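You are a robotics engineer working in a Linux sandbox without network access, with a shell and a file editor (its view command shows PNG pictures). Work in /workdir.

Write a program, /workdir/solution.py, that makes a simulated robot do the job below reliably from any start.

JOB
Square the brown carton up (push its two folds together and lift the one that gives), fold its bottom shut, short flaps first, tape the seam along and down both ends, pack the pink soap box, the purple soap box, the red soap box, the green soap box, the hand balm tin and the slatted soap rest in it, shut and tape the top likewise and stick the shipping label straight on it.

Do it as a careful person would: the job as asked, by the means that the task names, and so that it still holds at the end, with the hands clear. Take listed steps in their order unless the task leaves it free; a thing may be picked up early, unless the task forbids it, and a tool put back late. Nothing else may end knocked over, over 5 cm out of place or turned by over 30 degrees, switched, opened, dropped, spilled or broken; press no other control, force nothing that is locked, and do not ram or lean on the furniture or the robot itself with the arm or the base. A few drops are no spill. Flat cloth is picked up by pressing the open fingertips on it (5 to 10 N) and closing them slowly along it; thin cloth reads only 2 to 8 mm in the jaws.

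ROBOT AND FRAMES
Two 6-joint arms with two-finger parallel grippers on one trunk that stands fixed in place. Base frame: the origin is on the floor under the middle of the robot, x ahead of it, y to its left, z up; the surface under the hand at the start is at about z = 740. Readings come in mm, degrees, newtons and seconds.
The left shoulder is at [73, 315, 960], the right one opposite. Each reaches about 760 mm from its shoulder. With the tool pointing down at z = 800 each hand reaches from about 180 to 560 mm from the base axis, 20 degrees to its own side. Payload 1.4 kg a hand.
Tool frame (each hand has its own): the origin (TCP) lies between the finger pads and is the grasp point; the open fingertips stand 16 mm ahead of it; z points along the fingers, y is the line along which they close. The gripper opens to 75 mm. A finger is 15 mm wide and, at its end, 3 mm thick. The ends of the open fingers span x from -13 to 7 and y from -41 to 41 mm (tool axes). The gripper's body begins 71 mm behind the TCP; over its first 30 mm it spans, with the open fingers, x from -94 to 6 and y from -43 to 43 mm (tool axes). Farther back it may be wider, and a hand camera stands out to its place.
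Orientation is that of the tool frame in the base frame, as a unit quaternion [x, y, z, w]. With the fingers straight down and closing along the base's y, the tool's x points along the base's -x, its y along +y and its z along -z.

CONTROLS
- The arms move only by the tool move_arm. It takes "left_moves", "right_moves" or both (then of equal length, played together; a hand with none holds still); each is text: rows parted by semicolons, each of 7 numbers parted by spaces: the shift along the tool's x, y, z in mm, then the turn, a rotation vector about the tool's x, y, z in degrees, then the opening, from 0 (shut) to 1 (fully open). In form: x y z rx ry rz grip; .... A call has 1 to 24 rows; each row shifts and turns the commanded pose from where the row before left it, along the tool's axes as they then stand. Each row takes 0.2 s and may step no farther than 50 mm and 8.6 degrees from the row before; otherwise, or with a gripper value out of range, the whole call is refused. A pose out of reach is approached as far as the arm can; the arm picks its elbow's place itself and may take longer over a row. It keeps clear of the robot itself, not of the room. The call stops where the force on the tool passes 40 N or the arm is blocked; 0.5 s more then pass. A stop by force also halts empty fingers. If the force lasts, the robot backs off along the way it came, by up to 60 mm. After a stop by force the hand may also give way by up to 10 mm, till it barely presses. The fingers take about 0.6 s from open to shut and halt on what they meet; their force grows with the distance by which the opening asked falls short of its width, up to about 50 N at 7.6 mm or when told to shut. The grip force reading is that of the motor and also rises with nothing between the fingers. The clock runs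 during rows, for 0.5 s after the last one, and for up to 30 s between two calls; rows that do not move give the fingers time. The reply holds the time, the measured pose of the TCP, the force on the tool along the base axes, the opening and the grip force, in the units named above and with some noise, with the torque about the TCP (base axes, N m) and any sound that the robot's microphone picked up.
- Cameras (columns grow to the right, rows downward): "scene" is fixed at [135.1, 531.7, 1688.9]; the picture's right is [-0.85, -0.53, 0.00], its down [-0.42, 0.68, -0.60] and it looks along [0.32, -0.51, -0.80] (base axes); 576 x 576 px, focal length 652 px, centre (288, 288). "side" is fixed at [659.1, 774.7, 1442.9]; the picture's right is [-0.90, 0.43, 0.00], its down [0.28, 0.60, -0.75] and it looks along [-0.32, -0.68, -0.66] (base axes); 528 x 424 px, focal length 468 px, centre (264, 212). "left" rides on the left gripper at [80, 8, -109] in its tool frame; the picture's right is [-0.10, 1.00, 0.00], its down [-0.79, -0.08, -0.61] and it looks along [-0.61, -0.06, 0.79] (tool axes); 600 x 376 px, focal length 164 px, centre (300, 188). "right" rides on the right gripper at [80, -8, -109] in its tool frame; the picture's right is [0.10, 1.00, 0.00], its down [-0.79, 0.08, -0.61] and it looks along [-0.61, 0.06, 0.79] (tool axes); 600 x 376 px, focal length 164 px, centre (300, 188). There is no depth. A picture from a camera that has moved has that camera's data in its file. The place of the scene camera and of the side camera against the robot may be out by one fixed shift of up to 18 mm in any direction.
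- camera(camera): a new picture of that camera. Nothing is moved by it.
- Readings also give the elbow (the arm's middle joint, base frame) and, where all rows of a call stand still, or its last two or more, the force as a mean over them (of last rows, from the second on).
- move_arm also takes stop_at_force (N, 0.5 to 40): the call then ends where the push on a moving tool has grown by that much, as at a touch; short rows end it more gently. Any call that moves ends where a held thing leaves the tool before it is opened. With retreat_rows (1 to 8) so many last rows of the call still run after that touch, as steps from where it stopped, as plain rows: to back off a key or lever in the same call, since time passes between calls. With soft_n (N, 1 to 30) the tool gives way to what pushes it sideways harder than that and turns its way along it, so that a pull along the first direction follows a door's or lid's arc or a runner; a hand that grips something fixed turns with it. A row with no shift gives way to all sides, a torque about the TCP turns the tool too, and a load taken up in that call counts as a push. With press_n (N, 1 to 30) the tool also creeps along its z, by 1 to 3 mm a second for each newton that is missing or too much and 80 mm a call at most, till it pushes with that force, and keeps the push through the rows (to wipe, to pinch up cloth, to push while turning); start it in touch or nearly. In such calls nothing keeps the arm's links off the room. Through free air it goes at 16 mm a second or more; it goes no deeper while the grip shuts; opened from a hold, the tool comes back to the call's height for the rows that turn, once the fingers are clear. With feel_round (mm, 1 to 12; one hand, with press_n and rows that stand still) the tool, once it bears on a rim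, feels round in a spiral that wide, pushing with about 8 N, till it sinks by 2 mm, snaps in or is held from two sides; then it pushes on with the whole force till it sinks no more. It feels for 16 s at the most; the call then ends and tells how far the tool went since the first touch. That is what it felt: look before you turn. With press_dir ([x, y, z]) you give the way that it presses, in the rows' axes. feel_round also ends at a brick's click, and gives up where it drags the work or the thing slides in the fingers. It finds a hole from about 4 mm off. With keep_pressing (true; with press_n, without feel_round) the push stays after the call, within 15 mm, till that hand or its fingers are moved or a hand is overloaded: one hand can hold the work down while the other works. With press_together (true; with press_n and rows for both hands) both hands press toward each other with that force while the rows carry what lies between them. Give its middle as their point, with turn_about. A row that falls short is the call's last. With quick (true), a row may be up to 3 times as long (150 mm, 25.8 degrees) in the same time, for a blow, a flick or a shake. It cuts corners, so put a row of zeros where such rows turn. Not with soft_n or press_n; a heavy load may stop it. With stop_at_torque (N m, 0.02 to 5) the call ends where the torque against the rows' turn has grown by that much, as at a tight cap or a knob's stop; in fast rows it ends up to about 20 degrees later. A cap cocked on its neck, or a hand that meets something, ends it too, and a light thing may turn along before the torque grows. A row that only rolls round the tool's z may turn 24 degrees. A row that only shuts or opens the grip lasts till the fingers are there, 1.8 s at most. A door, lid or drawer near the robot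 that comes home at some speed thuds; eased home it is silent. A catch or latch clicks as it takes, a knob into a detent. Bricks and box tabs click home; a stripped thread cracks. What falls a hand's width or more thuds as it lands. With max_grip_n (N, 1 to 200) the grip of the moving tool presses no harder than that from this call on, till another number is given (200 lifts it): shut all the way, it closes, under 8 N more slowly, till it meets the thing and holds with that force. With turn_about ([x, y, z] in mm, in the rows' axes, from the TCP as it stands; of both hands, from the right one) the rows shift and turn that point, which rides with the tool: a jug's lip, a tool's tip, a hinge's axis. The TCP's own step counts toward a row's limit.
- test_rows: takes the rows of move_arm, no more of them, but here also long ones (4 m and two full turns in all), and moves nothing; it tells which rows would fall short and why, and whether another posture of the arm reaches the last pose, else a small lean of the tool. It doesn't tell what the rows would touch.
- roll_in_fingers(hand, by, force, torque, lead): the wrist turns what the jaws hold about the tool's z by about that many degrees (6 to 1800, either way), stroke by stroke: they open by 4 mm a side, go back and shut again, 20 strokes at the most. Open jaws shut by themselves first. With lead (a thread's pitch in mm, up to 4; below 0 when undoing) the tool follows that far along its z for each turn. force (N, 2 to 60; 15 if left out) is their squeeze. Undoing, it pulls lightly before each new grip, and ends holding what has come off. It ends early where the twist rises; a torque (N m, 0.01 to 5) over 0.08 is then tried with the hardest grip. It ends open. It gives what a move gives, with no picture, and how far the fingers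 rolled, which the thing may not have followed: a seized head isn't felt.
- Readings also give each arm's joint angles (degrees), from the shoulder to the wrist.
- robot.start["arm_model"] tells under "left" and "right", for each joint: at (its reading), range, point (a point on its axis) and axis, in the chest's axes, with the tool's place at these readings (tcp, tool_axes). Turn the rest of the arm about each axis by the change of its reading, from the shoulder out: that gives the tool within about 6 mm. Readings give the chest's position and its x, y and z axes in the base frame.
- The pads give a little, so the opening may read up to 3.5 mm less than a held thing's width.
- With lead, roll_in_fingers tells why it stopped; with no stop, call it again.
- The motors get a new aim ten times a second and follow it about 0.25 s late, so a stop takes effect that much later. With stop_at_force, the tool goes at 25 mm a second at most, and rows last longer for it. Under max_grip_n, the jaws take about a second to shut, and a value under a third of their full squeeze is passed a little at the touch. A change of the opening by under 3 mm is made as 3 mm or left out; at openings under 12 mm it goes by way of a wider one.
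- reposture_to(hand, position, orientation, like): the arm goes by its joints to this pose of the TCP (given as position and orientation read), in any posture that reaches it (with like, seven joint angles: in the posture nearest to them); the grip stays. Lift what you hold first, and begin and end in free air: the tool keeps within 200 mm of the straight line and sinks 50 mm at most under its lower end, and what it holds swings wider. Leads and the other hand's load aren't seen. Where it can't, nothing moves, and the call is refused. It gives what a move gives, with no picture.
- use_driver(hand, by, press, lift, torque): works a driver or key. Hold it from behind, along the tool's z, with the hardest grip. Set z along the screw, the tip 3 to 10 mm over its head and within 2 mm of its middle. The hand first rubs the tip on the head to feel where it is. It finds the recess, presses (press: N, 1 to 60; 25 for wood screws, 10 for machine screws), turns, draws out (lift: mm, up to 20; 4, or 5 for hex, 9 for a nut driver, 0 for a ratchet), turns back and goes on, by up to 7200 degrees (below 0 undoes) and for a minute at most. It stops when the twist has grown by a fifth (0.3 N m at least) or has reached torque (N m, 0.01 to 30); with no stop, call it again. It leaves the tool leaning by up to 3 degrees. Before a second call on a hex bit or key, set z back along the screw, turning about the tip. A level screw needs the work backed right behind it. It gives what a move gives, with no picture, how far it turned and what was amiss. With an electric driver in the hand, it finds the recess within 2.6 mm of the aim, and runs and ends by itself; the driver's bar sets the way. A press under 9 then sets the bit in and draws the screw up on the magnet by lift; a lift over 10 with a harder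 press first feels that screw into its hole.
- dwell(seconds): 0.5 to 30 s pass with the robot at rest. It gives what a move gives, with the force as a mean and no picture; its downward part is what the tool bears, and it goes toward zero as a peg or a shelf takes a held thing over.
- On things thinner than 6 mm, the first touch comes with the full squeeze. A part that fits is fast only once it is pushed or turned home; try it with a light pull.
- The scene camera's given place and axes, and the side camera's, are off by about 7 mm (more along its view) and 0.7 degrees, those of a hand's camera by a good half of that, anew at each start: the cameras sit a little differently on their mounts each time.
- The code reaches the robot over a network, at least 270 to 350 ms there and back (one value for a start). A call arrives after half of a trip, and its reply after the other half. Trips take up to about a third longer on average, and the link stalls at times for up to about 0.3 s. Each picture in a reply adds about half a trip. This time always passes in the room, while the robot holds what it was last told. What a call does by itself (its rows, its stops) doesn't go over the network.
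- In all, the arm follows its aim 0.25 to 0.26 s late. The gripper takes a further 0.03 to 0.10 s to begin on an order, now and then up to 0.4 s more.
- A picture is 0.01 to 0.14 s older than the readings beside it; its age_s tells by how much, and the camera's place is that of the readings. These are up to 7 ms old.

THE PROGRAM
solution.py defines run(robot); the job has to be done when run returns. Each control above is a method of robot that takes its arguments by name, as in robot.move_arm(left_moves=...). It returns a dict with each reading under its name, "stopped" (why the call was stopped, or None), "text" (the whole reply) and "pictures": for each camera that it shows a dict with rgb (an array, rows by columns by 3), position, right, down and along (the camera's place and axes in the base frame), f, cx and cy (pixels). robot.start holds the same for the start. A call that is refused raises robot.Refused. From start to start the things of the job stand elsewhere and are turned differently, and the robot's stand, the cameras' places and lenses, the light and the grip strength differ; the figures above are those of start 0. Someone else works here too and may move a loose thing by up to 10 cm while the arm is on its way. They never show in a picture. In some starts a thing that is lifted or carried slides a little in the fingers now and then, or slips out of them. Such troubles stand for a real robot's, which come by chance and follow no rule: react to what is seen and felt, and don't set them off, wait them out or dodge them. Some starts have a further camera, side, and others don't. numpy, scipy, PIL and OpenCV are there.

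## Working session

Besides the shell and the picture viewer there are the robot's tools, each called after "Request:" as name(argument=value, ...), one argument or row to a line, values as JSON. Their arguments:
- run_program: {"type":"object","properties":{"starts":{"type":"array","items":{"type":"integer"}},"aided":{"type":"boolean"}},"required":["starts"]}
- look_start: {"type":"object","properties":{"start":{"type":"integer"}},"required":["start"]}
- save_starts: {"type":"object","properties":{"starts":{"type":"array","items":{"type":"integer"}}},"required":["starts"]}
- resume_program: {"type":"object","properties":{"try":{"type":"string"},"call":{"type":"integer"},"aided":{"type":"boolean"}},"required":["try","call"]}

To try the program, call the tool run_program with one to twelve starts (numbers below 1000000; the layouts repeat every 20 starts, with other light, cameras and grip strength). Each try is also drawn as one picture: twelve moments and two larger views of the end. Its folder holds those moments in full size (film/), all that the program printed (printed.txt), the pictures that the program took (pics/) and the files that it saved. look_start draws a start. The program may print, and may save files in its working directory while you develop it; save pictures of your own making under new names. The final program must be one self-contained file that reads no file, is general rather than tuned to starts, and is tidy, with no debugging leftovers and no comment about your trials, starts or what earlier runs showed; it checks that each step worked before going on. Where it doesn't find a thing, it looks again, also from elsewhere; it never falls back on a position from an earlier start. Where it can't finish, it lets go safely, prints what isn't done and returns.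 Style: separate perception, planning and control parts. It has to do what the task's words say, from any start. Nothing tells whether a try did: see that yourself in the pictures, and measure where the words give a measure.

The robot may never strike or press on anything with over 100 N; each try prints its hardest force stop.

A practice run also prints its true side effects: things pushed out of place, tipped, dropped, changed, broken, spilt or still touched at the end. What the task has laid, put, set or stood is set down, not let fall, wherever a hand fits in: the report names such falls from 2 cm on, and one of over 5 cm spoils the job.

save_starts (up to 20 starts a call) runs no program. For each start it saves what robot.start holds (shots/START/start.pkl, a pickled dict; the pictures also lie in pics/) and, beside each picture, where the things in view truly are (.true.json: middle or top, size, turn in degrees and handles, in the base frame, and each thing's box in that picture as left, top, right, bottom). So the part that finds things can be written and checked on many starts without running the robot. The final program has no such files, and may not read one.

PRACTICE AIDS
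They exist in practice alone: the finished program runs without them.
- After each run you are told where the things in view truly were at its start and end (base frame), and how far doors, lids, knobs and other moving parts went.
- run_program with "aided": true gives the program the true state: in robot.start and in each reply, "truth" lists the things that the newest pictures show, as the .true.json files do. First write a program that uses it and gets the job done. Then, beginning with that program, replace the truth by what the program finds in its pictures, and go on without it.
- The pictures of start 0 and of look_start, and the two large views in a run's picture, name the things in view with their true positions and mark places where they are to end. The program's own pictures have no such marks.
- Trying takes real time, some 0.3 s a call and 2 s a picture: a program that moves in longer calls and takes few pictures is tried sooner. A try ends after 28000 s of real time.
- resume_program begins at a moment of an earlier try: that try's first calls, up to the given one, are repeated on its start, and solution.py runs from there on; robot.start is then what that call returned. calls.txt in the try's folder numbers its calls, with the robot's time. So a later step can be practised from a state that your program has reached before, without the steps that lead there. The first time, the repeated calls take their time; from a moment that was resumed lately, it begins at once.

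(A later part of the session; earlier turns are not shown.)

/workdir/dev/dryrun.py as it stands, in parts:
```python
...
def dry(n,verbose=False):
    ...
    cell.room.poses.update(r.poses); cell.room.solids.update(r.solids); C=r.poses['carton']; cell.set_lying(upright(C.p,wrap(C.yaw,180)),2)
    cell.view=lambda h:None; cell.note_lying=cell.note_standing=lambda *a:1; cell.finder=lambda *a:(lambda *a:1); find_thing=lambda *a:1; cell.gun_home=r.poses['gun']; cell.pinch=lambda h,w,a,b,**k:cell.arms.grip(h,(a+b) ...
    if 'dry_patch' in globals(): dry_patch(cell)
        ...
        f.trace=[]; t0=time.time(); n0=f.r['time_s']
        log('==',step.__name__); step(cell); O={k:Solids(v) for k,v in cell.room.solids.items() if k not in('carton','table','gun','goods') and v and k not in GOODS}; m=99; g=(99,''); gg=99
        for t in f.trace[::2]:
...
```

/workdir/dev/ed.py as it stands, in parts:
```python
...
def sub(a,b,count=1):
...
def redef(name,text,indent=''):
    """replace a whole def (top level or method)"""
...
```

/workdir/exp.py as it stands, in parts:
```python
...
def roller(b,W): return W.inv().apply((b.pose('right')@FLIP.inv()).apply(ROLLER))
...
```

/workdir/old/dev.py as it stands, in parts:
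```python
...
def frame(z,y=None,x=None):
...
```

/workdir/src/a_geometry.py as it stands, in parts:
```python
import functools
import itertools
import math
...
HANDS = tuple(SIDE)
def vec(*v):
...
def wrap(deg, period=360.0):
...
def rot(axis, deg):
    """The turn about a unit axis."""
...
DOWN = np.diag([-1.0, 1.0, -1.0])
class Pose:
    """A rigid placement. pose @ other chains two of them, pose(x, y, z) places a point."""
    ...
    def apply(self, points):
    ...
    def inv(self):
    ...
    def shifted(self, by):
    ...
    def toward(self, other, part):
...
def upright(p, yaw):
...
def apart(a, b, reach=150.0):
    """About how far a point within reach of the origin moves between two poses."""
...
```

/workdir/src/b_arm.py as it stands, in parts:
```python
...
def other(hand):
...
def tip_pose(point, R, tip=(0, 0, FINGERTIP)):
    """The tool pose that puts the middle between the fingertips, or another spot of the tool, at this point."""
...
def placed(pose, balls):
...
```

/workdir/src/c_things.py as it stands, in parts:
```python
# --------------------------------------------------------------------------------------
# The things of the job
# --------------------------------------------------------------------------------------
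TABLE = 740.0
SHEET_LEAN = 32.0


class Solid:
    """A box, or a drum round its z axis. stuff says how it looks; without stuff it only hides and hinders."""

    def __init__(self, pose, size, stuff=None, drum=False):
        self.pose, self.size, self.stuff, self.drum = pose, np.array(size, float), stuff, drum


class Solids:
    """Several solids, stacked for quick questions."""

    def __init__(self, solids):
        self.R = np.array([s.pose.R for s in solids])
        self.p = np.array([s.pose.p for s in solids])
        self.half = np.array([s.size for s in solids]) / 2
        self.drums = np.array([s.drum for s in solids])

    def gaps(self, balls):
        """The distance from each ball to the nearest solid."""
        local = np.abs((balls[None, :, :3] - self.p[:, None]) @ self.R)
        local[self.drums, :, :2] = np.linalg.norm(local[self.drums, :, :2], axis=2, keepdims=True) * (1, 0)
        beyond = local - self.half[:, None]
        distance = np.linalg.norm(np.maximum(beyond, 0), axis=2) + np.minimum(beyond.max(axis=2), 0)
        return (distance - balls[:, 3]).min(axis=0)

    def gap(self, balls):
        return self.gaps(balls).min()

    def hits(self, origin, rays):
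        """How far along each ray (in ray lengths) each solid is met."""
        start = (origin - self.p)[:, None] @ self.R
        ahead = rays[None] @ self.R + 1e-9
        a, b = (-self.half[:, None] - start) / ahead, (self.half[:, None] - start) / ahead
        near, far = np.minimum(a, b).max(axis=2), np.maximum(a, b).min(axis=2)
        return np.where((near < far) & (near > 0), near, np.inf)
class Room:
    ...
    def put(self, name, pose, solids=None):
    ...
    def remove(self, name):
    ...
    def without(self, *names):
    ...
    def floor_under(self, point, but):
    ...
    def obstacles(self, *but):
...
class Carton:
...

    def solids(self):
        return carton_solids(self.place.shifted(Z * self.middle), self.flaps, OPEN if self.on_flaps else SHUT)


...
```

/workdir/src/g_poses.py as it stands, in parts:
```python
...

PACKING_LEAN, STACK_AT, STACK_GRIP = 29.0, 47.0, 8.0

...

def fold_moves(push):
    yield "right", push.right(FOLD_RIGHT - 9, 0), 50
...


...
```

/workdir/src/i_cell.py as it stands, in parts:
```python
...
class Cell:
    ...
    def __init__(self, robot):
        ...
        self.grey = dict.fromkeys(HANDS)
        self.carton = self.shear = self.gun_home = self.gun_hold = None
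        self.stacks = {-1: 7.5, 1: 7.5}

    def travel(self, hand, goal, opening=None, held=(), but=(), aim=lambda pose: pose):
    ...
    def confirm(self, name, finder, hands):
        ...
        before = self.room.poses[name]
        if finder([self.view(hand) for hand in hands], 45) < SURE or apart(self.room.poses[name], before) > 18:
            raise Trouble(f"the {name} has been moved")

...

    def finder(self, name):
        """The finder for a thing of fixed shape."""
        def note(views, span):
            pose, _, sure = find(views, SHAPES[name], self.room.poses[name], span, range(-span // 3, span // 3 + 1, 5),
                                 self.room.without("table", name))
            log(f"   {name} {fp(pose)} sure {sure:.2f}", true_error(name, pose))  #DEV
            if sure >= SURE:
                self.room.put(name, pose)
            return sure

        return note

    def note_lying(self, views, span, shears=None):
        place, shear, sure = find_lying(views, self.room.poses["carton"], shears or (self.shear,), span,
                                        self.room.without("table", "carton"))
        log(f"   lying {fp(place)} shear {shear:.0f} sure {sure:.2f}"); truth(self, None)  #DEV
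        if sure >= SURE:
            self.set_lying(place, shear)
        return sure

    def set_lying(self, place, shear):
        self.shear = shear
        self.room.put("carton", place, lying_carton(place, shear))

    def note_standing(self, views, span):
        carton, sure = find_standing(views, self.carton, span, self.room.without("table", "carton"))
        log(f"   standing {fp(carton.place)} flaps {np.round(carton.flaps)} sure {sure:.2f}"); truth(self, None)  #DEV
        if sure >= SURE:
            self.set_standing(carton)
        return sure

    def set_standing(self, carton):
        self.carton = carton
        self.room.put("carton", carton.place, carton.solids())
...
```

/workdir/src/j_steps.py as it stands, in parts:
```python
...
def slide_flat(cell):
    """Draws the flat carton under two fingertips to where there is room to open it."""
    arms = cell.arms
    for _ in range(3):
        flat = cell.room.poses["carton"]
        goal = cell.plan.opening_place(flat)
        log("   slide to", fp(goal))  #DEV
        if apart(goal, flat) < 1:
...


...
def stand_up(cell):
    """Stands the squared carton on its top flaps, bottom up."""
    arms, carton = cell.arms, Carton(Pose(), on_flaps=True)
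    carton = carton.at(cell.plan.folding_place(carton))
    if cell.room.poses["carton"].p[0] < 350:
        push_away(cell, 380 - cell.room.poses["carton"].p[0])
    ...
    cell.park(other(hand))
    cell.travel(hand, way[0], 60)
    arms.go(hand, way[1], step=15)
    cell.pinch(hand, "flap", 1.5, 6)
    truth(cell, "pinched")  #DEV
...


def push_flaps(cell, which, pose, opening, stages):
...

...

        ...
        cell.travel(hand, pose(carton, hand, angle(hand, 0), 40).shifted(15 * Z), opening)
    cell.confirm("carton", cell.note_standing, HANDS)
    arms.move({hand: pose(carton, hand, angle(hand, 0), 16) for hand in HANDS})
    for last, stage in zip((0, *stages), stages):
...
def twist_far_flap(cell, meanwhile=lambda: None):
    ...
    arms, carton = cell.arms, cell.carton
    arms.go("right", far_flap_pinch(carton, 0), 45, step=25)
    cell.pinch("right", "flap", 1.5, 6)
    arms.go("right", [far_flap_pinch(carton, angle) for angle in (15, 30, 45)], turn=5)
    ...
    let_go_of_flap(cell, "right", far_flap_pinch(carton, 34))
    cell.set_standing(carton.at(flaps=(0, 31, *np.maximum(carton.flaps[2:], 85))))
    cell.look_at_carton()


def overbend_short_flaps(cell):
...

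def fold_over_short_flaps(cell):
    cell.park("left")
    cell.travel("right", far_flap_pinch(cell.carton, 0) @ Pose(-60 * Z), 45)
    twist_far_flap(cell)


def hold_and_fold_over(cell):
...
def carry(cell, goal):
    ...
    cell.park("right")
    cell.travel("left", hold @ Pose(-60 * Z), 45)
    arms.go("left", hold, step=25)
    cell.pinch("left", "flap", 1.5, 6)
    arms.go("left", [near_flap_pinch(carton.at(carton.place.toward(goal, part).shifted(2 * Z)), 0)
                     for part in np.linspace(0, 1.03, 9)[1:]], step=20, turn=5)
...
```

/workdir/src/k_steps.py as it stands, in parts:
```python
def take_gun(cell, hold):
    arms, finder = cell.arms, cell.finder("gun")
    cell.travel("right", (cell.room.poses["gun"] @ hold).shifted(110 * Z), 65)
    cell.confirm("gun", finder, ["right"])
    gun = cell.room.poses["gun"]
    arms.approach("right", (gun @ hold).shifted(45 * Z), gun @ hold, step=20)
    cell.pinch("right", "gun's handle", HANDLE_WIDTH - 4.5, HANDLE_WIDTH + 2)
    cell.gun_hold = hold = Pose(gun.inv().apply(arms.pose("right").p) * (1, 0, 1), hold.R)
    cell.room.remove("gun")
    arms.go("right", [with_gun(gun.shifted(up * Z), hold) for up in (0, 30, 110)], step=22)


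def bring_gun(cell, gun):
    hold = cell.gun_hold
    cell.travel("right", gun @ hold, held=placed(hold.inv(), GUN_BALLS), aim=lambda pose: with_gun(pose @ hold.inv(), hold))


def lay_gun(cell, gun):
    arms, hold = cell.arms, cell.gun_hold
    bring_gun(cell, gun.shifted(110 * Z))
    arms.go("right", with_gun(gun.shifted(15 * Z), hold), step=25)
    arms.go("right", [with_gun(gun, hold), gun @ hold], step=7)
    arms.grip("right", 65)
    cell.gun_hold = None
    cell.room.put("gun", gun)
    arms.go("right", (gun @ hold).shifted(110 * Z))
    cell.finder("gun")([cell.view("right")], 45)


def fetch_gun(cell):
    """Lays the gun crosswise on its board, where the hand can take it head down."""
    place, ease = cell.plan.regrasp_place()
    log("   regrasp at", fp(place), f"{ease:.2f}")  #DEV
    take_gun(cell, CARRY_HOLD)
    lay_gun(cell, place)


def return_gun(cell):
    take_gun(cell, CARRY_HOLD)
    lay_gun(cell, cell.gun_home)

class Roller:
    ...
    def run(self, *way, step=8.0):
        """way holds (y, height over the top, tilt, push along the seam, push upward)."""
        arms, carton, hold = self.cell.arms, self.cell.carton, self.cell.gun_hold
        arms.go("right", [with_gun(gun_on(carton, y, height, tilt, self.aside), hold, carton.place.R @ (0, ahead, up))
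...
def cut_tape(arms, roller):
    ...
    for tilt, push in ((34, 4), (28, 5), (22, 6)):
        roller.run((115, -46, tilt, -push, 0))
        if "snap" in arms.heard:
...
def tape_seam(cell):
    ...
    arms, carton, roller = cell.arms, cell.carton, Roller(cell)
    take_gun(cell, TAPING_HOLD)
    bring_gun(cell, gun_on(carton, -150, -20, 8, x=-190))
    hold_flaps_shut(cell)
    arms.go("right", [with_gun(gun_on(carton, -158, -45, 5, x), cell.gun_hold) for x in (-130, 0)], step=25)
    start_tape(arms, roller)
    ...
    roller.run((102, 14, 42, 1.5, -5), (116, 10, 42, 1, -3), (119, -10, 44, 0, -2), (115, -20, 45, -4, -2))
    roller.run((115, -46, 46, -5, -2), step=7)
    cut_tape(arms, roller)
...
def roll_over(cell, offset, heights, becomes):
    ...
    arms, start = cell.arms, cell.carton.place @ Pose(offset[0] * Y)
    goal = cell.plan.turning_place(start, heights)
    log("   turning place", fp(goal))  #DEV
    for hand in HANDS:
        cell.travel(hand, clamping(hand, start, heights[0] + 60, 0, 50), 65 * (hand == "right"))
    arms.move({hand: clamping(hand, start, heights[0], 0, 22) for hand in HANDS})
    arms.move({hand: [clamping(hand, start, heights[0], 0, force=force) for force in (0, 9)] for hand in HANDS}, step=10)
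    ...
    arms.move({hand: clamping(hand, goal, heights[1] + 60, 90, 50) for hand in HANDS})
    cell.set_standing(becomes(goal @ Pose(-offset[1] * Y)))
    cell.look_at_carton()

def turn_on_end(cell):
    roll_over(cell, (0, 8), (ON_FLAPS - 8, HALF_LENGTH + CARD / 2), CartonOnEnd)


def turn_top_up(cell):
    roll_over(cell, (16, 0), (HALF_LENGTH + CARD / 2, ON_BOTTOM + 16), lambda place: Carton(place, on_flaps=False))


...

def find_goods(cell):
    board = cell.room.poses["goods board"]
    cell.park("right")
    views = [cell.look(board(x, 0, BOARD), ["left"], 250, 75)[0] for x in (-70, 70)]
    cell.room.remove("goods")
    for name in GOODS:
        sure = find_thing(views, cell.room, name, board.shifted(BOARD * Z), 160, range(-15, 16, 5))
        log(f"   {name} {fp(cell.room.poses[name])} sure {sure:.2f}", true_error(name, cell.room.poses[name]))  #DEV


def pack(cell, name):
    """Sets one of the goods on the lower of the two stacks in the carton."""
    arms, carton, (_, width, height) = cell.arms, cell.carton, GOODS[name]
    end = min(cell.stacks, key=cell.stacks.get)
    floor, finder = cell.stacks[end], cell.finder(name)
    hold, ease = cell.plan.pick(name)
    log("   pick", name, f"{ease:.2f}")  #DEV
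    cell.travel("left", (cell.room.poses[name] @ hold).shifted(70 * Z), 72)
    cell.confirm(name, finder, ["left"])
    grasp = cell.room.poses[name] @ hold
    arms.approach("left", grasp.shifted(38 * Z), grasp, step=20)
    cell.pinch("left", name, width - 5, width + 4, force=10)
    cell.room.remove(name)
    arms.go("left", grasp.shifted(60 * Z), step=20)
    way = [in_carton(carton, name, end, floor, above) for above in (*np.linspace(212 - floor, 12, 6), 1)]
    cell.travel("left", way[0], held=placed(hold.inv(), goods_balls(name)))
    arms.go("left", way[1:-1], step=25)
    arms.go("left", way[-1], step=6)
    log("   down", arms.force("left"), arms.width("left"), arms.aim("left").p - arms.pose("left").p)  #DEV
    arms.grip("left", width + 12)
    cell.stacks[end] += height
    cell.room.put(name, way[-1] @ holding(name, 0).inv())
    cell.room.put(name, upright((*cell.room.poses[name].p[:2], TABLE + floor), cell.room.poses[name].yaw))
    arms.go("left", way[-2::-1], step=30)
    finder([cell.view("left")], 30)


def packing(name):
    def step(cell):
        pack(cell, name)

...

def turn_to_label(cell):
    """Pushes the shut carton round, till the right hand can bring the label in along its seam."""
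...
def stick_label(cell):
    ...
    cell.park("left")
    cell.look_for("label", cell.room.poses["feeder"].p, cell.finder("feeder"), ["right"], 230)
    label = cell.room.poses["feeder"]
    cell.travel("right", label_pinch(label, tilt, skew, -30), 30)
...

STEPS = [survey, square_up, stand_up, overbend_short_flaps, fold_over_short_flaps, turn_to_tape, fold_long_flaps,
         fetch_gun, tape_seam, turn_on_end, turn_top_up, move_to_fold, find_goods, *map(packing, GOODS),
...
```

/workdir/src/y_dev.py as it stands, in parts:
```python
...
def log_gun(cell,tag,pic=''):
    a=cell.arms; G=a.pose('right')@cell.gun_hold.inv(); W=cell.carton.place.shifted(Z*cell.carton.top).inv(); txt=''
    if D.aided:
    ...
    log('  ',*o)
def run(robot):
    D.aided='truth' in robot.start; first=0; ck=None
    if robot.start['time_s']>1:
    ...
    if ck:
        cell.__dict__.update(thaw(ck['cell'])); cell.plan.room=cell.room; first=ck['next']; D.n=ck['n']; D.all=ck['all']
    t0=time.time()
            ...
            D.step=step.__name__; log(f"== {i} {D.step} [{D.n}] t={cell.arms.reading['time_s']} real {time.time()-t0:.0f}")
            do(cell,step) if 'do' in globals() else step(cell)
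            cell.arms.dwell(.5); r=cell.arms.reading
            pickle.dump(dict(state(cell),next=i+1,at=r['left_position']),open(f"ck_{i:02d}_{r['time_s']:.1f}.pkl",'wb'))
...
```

```bash
cd /workdir && python3 - <<'E'
exec(open('/workdir/dev/ed.py').read())
redef('holding','''
def holding(name, turn, lean=PACKING_LEAN):
    """The left hand's hold on one of the goods, in that thing's frame."""
    tips = vec(STACK_GRIP * ("tin" not in name) * lean / PACKING_LEAN, 0, 3.5 + GOODS[name][2] / 5)
    return upright((0, 0, 0), turn) @ tip_pose(tips, rot(Y, -lean) @ DOWN)
''')
redef('pick','''
    def pick(self, name, leans=(PACKING_LEAN,)):
        """The left hand's hold on one of the goods where it lies, and its ease."""
        place = self.room.poses[name]
        turns = range(0, 360, 15) if "tin" in name else (0, 180)
        return self.best([holding(name, turn, lean) for turn in turns for lean in leans],
                         lambda hold: over_item(place @ hold), but=(name, "goods board"),
                         cost=lambda hold: abs(wrap((place @ hold).yaw - 170)) / 1000)

    def relay_place(self, name, hold):
        """A free place on the table for a thing in this hold, from where it can be taken as packing needs."""
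        turn = 180 * (abs(wrap(hold.yaw - 180)) > 90) if "tin" not in name else hold.yaw - 180
        options = [upright((x, y, TABLE), yaw - turn) for x in range(300, 541, 30) for y in range(150, 601, 30)
                   for yaw in range(-60, 61, 20)]
        return self.best(options, lambda place: (*over_item(place @ hold), *over_item(place @ holding(name, turn))),
                         but=(name,), sweep=lambda place: placed(place, goods_balls(name)),
                         cost=lambda place: np.linalg.norm(place.p - self.room.poses[name].p) / 1000)[0]
''','    ')
sub('''def fold_moves(push):''','''def over_item(grasp):
    return [("left", grasp.shifted(up * Z), ITEM_OPENING) for up in (0, 60)]


def fold_moves(push):''')
sub("PACKING_LEAN, STACK_AT, STACK_GRIP = 29.0, 47.0, 8.0","PACKING_LEAN, STACK_AT, STACK_GRIP, ITEM_OPENING = 29.0, 47.0, 8.0, 72.0")

# cell
sub("""        self.carton = self.shear = self.gun_home = self.gun_hold = None
        self.stacks = {-1: 7.5, 1: 7.5}
""","""        self.carton = self.shear = self.gun_home = None
        self.carton_may_be = []  # other attitudes that the present step may leave the carton in
        self.sought = None  # the loose thing that a hand last went for
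        self.holds = dict.fromkeys(HANDS)  # for each hand: the thing's name, and the tool's pose in its frame
""")
redef('finder','''
    def finder(self, name):
        """The finder for a thing of fixed shape."""
        def note(views, span):
            guess = self.room.poses[name]
            if name in GOODS:
                pose, sure = find_item(views, self.room, name, guess, span)
            else:
                pose, _, sure = find(views, SHAPES[name], guess, span, range(-span // 3, span // 3 + 1, 5),
                                     self.room.without("table", name))
            log(f"   {name} {fp(pose)} sure {sure:.2f}", true_error(name, pose))  #DEV
            if sure >= SURE:
                self.room.put(name, pose)
            return sure

        return note

    def look_for_thing(self, name):
        hand = "left" if name in GOODS else "right"
        self.park(other(hand))
        self.look_for(name, self.room.poses[name].p, self.finder(name), [hand], 230, 65)

    def hold(self, hand, name, hold):
        self.holds[hand] = name, hold
        self.room.remove(name)

    def release(self, hand, opening, place):
        \"\"\"Opens the fingers on what they hold, which then lies at place.\"\"\"
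        name, _ = self.holds[hand]
        self.arms.grip(hand, opening)
        self.holds[hand] = None
        self.room.put(name, place)
''','    ')
redef('look_for','''
    def look_for(self, what, target, finder, hands=HANDS, distance=340.0, elevation=50.0):
        """Looks till finder(views, span) is sure: first near the target, then farther round and from elsewhere."""
        for span, farther, higher in ((NEARBY, 0, 0), (135, 60, 20), (225, 90, -10)):
            views = self.look(target, hands, distance + farther, elevation + higher)
            if finder(views, span) >= SURE or finder(views, span + 90) >= SURE:
                return views
        raise Trouble(f"the {what} can't be found")
''','    ')
sub("for hand in hands], 45) < SURE or","for hand in hands], NEARBY) < SURE or")

s=open('/workdir/src/k_steps.py').read()
a=s.index("def take_gun"); b=s.index("def fetch_gun")
s=s[:a]+'''def take_gun(cell, hold):
    arms, cell.sought = cell.arms, "gun"
    near = (cell.room.poses["gun"] @ hold).shifted(50 * Z)
    cell.travel("right", near.shifted(60 * Z), 65)
    cell.confirm("gun", cell.finder("gun"), ["right"])
    gun = cell.room.poses["gun"]
    lower_fingers(arms, "right", gun @ hold, 45)
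    cell.pinch("right", "gun's handle", HANDLE_WIDTH - 4.5, HANDLE_WIDTH + 2)
    hold = Pose(gun.inv().apply(arms.pose("right").p) * (1, 0, 1), hold.R)
    cell.hold("right", "gun", hold)
    arms.go("right", [with_gun(gun.shifted(up * Z), hold) for up in (0, 30, 110)], step=22)


def lower_fingers(arms, hand, grasp, height, look=lambda: None):
    """Lowers open fingers round a thing, making up for what the soft arm misses just above it.
    look may give a better grasp from there."""
    arms.go(hand, grasp.shifted(height * Z), step=20)
    miss = grasp.p + height * Z - arms.pose(hand).p
    grasp = (look() or grasp).shifted(miss)
    arms.go(hand, [grasp.shifted(height * Z), grasp], stop_at_force=10)
    if arms.pose(hand).p[2] > grasp.p[2] - miss[2] + 7:
        raise Trouble("the fingers came down on something")


def bring_gun(cell, gun):
    _, hold = cell.holds["right"]
    cell.travel("right", gun @ hold, held=placed(hold.inv(), GUN_BALLS), aim=lambda pose: with_gun(pose @ hold.inv(), hold))


def lay_gun(cell, gun):
    arms, (_, hold) = cell.arms, cell.holds["right"]
    bring_gun(cell, gun.shifted(110 * Z))
    arms.go("right", with_gun(gun.shifted(15 * Z), hold), step=25)
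    arms.go("right", [with_gun(gun, hold), gun @ hold], step=7)
    cell.release("right", 65, gun)
    arms.go("right", (gun @ hold).shifted(110 * Z))
    cell.confirm("gun", cell.finder("gun"), ["right"])


'''+s[b:]
s=s.replace("arms, carton, hold = self.cell.arms, self.cell.carton, self.cell.gun_hold","arms, carton, (_, hold) = self.cell.arms, self.cell.carton, self.cell.holds[\"right\"]")
a=s.index("def find_goods"); b=s.index("def turn_to_label")
s=s[:a]+'''def find_goods(cell):
    board = cell.room.poses["goods board"]
    cell.park("right")
    views = [cell.look(board(x, 0, BOARD), ["left"], 250, 75)[0] for x in (-70, 70)]
    cell.room.remove("goods")
    for name in GOODS:
        cell.room.poses[name] = board.shifted(BOARD * Z)
        if cell.finder(name)(views, 160) < SURE:
            cell.look_for_thing(name)


def pick_up(cell, name, hold):
    arms, width, cell.sought = cell.arms, GOODS[name][1], name

    def look():
        cell.confirm(name, cell.finder(name), ["left"])
        return cell.room.poses[name] @ hold

    cell.travel("left", (cell.room.poses[name] @ hold).shifted(70 * Z), ITEM_OPENING)
    lower_fingers(arms, "left", cell.room.poses[name] @ hold, 34, look)
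    cell.pinch("left", name, width - 5, width + 4, force=10)
    cell.hold("left", name, hold)
    arms.go("left", (cell.room.poses[name] @ hold).shifted(60 * Z), step=20)


def put_down(cell, way, place):
    """Brings what the left hand holds down along way to place, and goes back up empty."""
    arms, (name, hold) = cell.arms, cell.holds["left"]
    cell.travel("left", way[0], held=placed(hold.inv(), goods_balls(name)))
    arms.go("left", way[1:-1], step=25)
    arms.go("left", way[-1], step=6)
    if arms.width("left") < GOODS[name][1] - 6:
        raise Trouble(f"the {name} slipped away")
    cell.release("left", GOODS[name][1] + 12, place)
    arms.go("left", way[-2::-1], step=30)


def put_aside(cell, place):
    _, hold = cell.holds["left"]
    put_down(cell, [(place @ hold).shifted(up * Z) for up in (70, 12, 0)], place)


def pack(cell, name):
    """Sets one of the goods on the lower of two stacks in the carton."""
    carton, room = cell.carton, cell.room
    if name in room.solids and carton.holds(room.poses[name].p):
        return
    hold, ease = cell.plan.pick(name)
    log("   pick", name, f"{ease:.2f}")  #DEV
    if ease < 0.2:
        hold, _ = cell.plan.pick(name, leans=(-10, 0, 10, 20))
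        pick_up(cell, name, hold)
        put_aside(cell, cell.plan.relay_place(name, hold))
        hold, _ = cell.plan.pick(name)
    floor, end = min((room.floor_under(carton.place(-3, end * STACK_AT, 0), name) - TABLE, end) for end in (-1, 1))
    pick_up(cell, name, hold)
    put_down(cell, [in_carton(carton, name, end, floor, above) for above in (*np.linspace(212 - floor, 12, 6), 1)],
             carton.place @ upright((-3, end * STACK_AT, floor), 90))
    cell.finder(name)([cell.view("left")], 30)


def packing(name):
    def step(cell):
        pack(cell, name)

    step.__name__ = "pack the " + name
    return step


'''+s[b:]
s=s.replace("""    take_gun(cell, TAPING_HOLD)
""","""    take_gun(cell, TAPING_HOLD)
    _, hold = cell.holds["right"]
""").replace("cell.gun_hold)","hold)")
s=s.replace("""    roller.run((115, -46, 46, -5, -2), step=7)""","""    roller.run((115, -40, 46, -5, -2), step=7)""").replace("roller.run((115, -46, tilt, -push, 0))","roller.run((115, -43, tilt, -push, 0))")
s=s.replace("""    cell.look_for("label", cell.room.poses["feeder"].p, cell.finder("feeder"), ["right"], 230)
""","""    cell.look_for_thing("feeder")
""")
s=s.replace("""    goal = cell.plan.turning_place(start, heights)
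""","""    goal = cell.plan.turning_place(start, heights)
    cell.carton_may_be = [becomes(goal @ Pose(-offset[1] * Y))]
""").replace("""    cell.set_standing(becomes(goal @ Pose(-offset[1] * Y)))""","""    cell.set_standing(cell.carton_may_be[0])""")
s=s.replace("""    arms.move({hand: clamping(hand, start, heights[0], 0, 22) for hand in HANDS})""","""    cell.confirm("carton", cell.note_standing, HANDS)
    arms.move({hand: clamping(hand, start, heights[0], 0, 22) for hand in HANDS})""")
s=s.replace("""def turn_on_end(cell):
    roll_over(""","""def turn_on_end(cell):
    if cell.carton.on_flaps:
        roll_over(""").replace("""def turn_top_up(cell):
    roll_over(""","""def turn_top_up(cell):
    if isinstance(cell.carton, CartonOnEnd):
        roll_over(""")
a=s.index("STEPS = ["); s=s[:a].rstrip()+"\n\n\n"
open('/workdir/src/k_steps.py','w').write(s)
sub('''    def solids(self):
        return carton_solids(self.place.shifted(Z''','''    def holds(self, point):
        return all(np.abs(self.place.inv().apply(point)[:2]) < (HALF_WIDTH, HALF_LENGTH))

    def solids(self):
        return carton_solids(self.place.shifted(Z''')
sub("G=a.pose('right')@cell.gun_hold.inv()","G=a.pose('right')@cell.holds['right'][1].inv()")
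sub("""    arms = cell.arms
    if cell.shear < 12:
        slide_flat(cell)""","""    arms = cell.arms
    if cell.shear >= 80:
        return
    if cell.shear < 12:
        slide_flat(cell)""")
sub("""    arms, carton = cell.arms, Carton(Pose(), on_flaps=True)
    carton = carton.at(cell.plan.folding_place(carton))
""","""    if cell.carton:
        return
    arms, carton = cell.arms, Carton(Pose(), on_flaps=True)
    carton = carton.at(cell.plan.folding_place(carton))
    cell.carton_may_be = [carton]
""")
sub("""    cell.travel(hand, way[0], 60)
""","""    cell.travel(hand, way[0], 60)
    cell.confirm("carton", cell.note_lying, [hand])
""")
sub("""    cell.travel("left", hold @ Pose(-60 * Z), 45)
""","""    cell.travel("left", hold @ Pose(-60 * Z), 45)
    cell.confirm("carton", cell.note_standing, ["left"])
    cell.carton_may_be = [carton.at(carton.place.toward(goal, part)) for part in (0.5, 1)]
""")
sub("""def fold_over_short_flaps(cell):
    cell.park("left")
    cell.travel("right", far_flap_pinch(cell.carton, 0) @ Pose(-60 * Z), 45)
    twist_far_flap(cell)""","""def fold_over_short_flaps(cell):
    if cell.carton.flaps[FAR] < 24:
        cell.park("left")
        cell.travel("right", far_flap_pinch(cell.carton, cell.carton.flaps[FAR]) @ Pose(-60 * Z), 45)
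        cell.confirm("carton", cell.note_standing, ["right"])
        twist_far_flap(cell)""")
sub("""    arms.go("right", far_flap_pinch(carton, 0), 45, step=25)
    cell.pinch""","""    arms.go("right", far_flap_pinch(carton, carton.flaps[FAR]), 45, step=25)
    cell.pinch""")
sub("""    cell.set_standing(carton.at(flaps=(0, 31, *np.maximum(carton.flaps[2:], 85))))
    cell.look_at_carton()""","""    cell.set_standing(carton.at(flaps=(0, 31, *np.maximum(carton.flaps[2:], 85))))
    flaps = cell.look_at_carton().flaps
    if flaps[FAR] < 20 or min(flaps[2:]) < 70:
        raise Trouble("the long flap doesn't keep the short ones down")""")
open('/workdir/src/m_run.py','w').write('''# --------------------------------------------------------------------------------------
# Control: getting over troubles, and the job as a whole
# --------------------------------------------------------------------------------------
STEPS = [survey, square_up, stand_up, overbend_short_flaps, fold_over_short_flaps, turn_to_tape, fold_long_flaps,
         fetch_gun, tape_seam, turn_on_end, turn_top_up, move_to_fold, find_goods, *map(packing, GOODS),
         hold_and_fold_over, turn_to_tape, fold_long_flaps, tape_seam, return_gun, turn_to_label, stick_label]
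TRIES = 4
FLAP_STATES = (OPEN, (0, 0, 50, 50), (0, 0, 92, 92), (0, 31, 88, 88), (18, 31, 88, 88), (52, 52, 88, 88), SHUT)


def back_off(cell, hand):
    """Opens an empty hand, or one on the carton, and draws it back."""
    arms = cell.arms
    if apart(arms.pose(hand), parked(hand)) > 20 and cell.room.obstacles().gap(arms.balls(hand)) < 45:
        arms.grip(hand, max(arms.width(hand), 25))
        with contextlib.suppress(Trouble):
            arms.go(hand, (arms.pose(hand) @ Pose(-65 * Z)).shifted(25 * Z), step=20)


def free_hands(cell):
    """Takes the hands away from the work, and sets what they hold down where it last lay."""
    arms = cell.arms
    arms.resync(*HANDS)
    for hand in HANDS:
        if cell.holds[hand] and arms.width(hand) < 15:
            name, hold = cell.holds[hand]
            fell = arms.pose(hand) @ hold.inv()
            cell.release(hand, 30, upright((*fell.p[:2], cell.room.poses[name].p[2]), fell.yaw))
        if not cell.holds[hand]:
            back_off(cell, hand)
    if cell.holds["left"]:
        arms.go("left", arms.pose("left").shifted(40 * Z), step=20)
        put_aside(cell, cell.room.poses[cell.holds["left"][0]])
    cell.park("left")
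    if cell.holds["right"]:
        lay_gun(cell, cell.room.poses["gun"])
    cell.park("right")


def find_carton_anew(cell):
    """Finds the carton in whatever state a failed step has left it."""
    def note(views, span):
        others, found = cell.room.without("table", "carton"), []
        guesses = [cell.carton.at(flaps=flaps) for flaps in (cell.carton.flaps, *FLAP_STATES)] if cell.carton else []
        for guess in guesses + cell.carton_may_be:
            carton, sure = find_standing(views, guess, span, others)
            found.append((sure, functools.partial(cell.set_standing, carton)))
        if not cell.carton:
            place, shear, sure = find_lying(views, cell.room.poses["carton"], (FLAT_SHEAR, 20, 40, 65, 88), span, others)
            found.append((sure, functools.partial(cell.set_lying, place, shear)))
        sure, keep = max(found, key=lambda result: result[0])
        log("   anew", np.array([f[0] for f in found]) * 10, fp(keep.args[0] if len(keep.args) > 1 else keep.args[0].place), np.round(getattr(keep.args[0], "flaps", keep.args[-1]))); truth(cell, None)  #DEV
        if sure >= SURE:
            keep()
        return sure

    cell.look_for("carton", cell.room.poses["carton"](0, 0, 80), note, distance=380)


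def do(cell, step):
    """Does a step. Where it goes wrong, frees the hands, finds the things anew and tries again."""
    cell.carton_may_be, cell.sought = [], None
    for attempt in range(TRIES):
        try:
            if attempt:
                free_hands(cell)
                if cell.sought:
                    cell.look_for_thing(cell.sought)
                if step is not survey:
                    find_carton_anew(cell)
            step(cell)
            return True
        except (Trouble, cell.arms.robot.Refused) as trouble:
            print(f"{title(step)}: {trouble}")
            log_trouble(cell, trouble)  #DEV
    return False


def title(step):
    return step.__name__.replace("_", " ")


def run(robot):
    cell = Cell(robot)
    for number, step in enumerate(STEPS):
        if not do(cell, step):
            with contextlib.suppress(Trouble, robot.Refused):
                free_hands(cell)
            print("Not done:", ", ".join(map(title, STEPS[number:])))
            return
    print("The carton is packed, taped and labelled.")
''')
sub("import functools\n","import contextlib\nimport functools\n")
sub("""            do(cell,step) if 'do' in globals() else step(cell)
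""","""            if not do(cell,step): log('!! GAVE UP'); return
""")
sub("def run(robot):\n    D.aided","""def log_trouble(cell,e):
    log(f'!! [{D.n}]',str(e)[:170],[f"{f.name}:{f.lineno}" for f in traceback.extract_tb(e.__traceback__)[1:-1]]); truth(cell,'trouble')
def run(robot):
    D.aided""")
sub("cell.__dict__.update(thaw(ck['cell']));","cell.__dict__.update(thaw(ck['cell'])); cell.carton_may_be=[];")
E
sed -i 's/cell.note_lying=cell.note_standing=lambda \*a:1;/cell.note_lying=cell.note_standing=lambda *a:1; cell.look_for=lambda *a,**k:0;/' dev/dryrun.py
sed -i "s/        log('==',step.__name__); step(cell);/        log('==',step.__name__); keep={k:r.poses[k] for k in GOODS}; step(cell); [cell.room.put(k,v) for k,v in keep.items() if step is find_goods];/" dev/dryrun.py
(python3 dev/dryrun.py 3 6 7 > tmp/d1.txt 2>&1 & python3 dev/dryrun.py 9 16 17 > tmp/d2.txt 2>&1; wait); cat tmp/d1.txt tmp/d2.txt
```

```text
3 | tape_seam m8 g8to a31 | pack the ha m10 g7go a99 | pack the sl m10 g6go a99 | hold_and_fo m10 g89ro a-2 | tape_seam m10 g8to a30 | stick_label m10 g1fe a59 | 490s
6 | tape_seam m8 g8to a31 | pack the ha m10 g7go a99 | pack the sl m10 g6go a99 | hold_and_fo m10 g89ro a-2 | tape_seam m10 g8to a31 | stick_label m10 g2fe a55 | 515s
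7 | tape_seam m8 g8to a31 | pack the ha m10 g7go a99 | pack the sl m10 g6go a99 | hold_and_fo m10 g89ro a-2 | tape_seam m10 g8to a31 | stick_label m10 g2fe a55 | 522s
9 | tape_seam m8 g8to a31 | pack the ha m10 g7go a99 | pack the sl m10 g6go a99 | hold_and_fo m10 g89ro a-2 | tape_seam m10 g8to a31 | stick_label m10 g-3fe a55 | 504s
16 | square_up m10 g8go a98 | tape_seam m-0 g8to a32 | turn_on_end m-0 g5ro a99 | pack the ha m10 g7go a99 | pack the sl m10 g6go a99 | hold_and_fo m10 g89ro a-2 | tape_seam m10 g5ro a30 | stick_label m10 g1fe a32 | 517s
17 | stand_up m6 g6ro a99 | tape_seam m8 g8to a31 | pack the ha m10 g7go a99 | pack the sl m10 g6go a99 | hold_and_fo m10 g89ro a-2 | tape_seam m10 g8to a31 | stick_label m10 g1fe a54 | 516s
```

```bash
cd /workdir && ls && wc -l src/* && cat mk rs lg
```

```text
__pycache__
base.py
dev
dry.py
exp.py
exp0.py
kin.py
lg
lib1.py
mk
old
pics
rs
runs
sh
shots
solution.py
src
start0
tmp
tools.py
   105 src/a_geometry.py
   156 src/b_arm.py
   190 src/c_things.py
   270 src/d_vision.py
   139 src/e_find.py
    54 src/f_plan.py
   414 src/g_poses.py
   113 src/h_arms.py
   132 src/i_cell.py
   306 src/j_steps.py
   286 src/k_steps.py
    91 src/m_run.py
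   121 src/y_dev.py
  2377 total
#!/bin/bash
# ./mk [python line]: dev build;  ./mk final: the program alone
cd /workdir
if [ "$1" = final ]; then cat src/[a-x]_*.py | grep -v '#DEV' > solution.py; else (cat src/[a-x]_*.py src/y_dev.py; echo "$1") > solution.py; fi
python3 -m py_compile solution.py
#!/bin/bash
# ./rs RUN_START STEP [extra python]: dev build that resumes at step STEP (number); prints the try and the call
cd /workdir; r=${1%_*}; s=${1#*_}; d=runs/$(printf %03d $((10#$r)))_start$s
f=$(ls $d/ck_$(printf %02d $(($2-1)))_*.pkl | tail -1)
./mk "FROM='/workdir/$f'
$3"; python3 -c "import pickle;print('${d#runs/}',pickle.load(open('$f','rb'))['n'])"
#!/bin/bash
# ./lg RUN [start] [from-pattern]
for d in $(ls -d /workdir/runs/$(printf %03d $((10#$1)))_start${2:-*}); do echo "#### ${d##*/}"; sed -n "/${3:-.}/,\$p" $d/log.txt | sed 's/  */ /g; s/\[ /[/g; s/\. / /g; s/\.\]/]/g' | cut -c1-220; done
```

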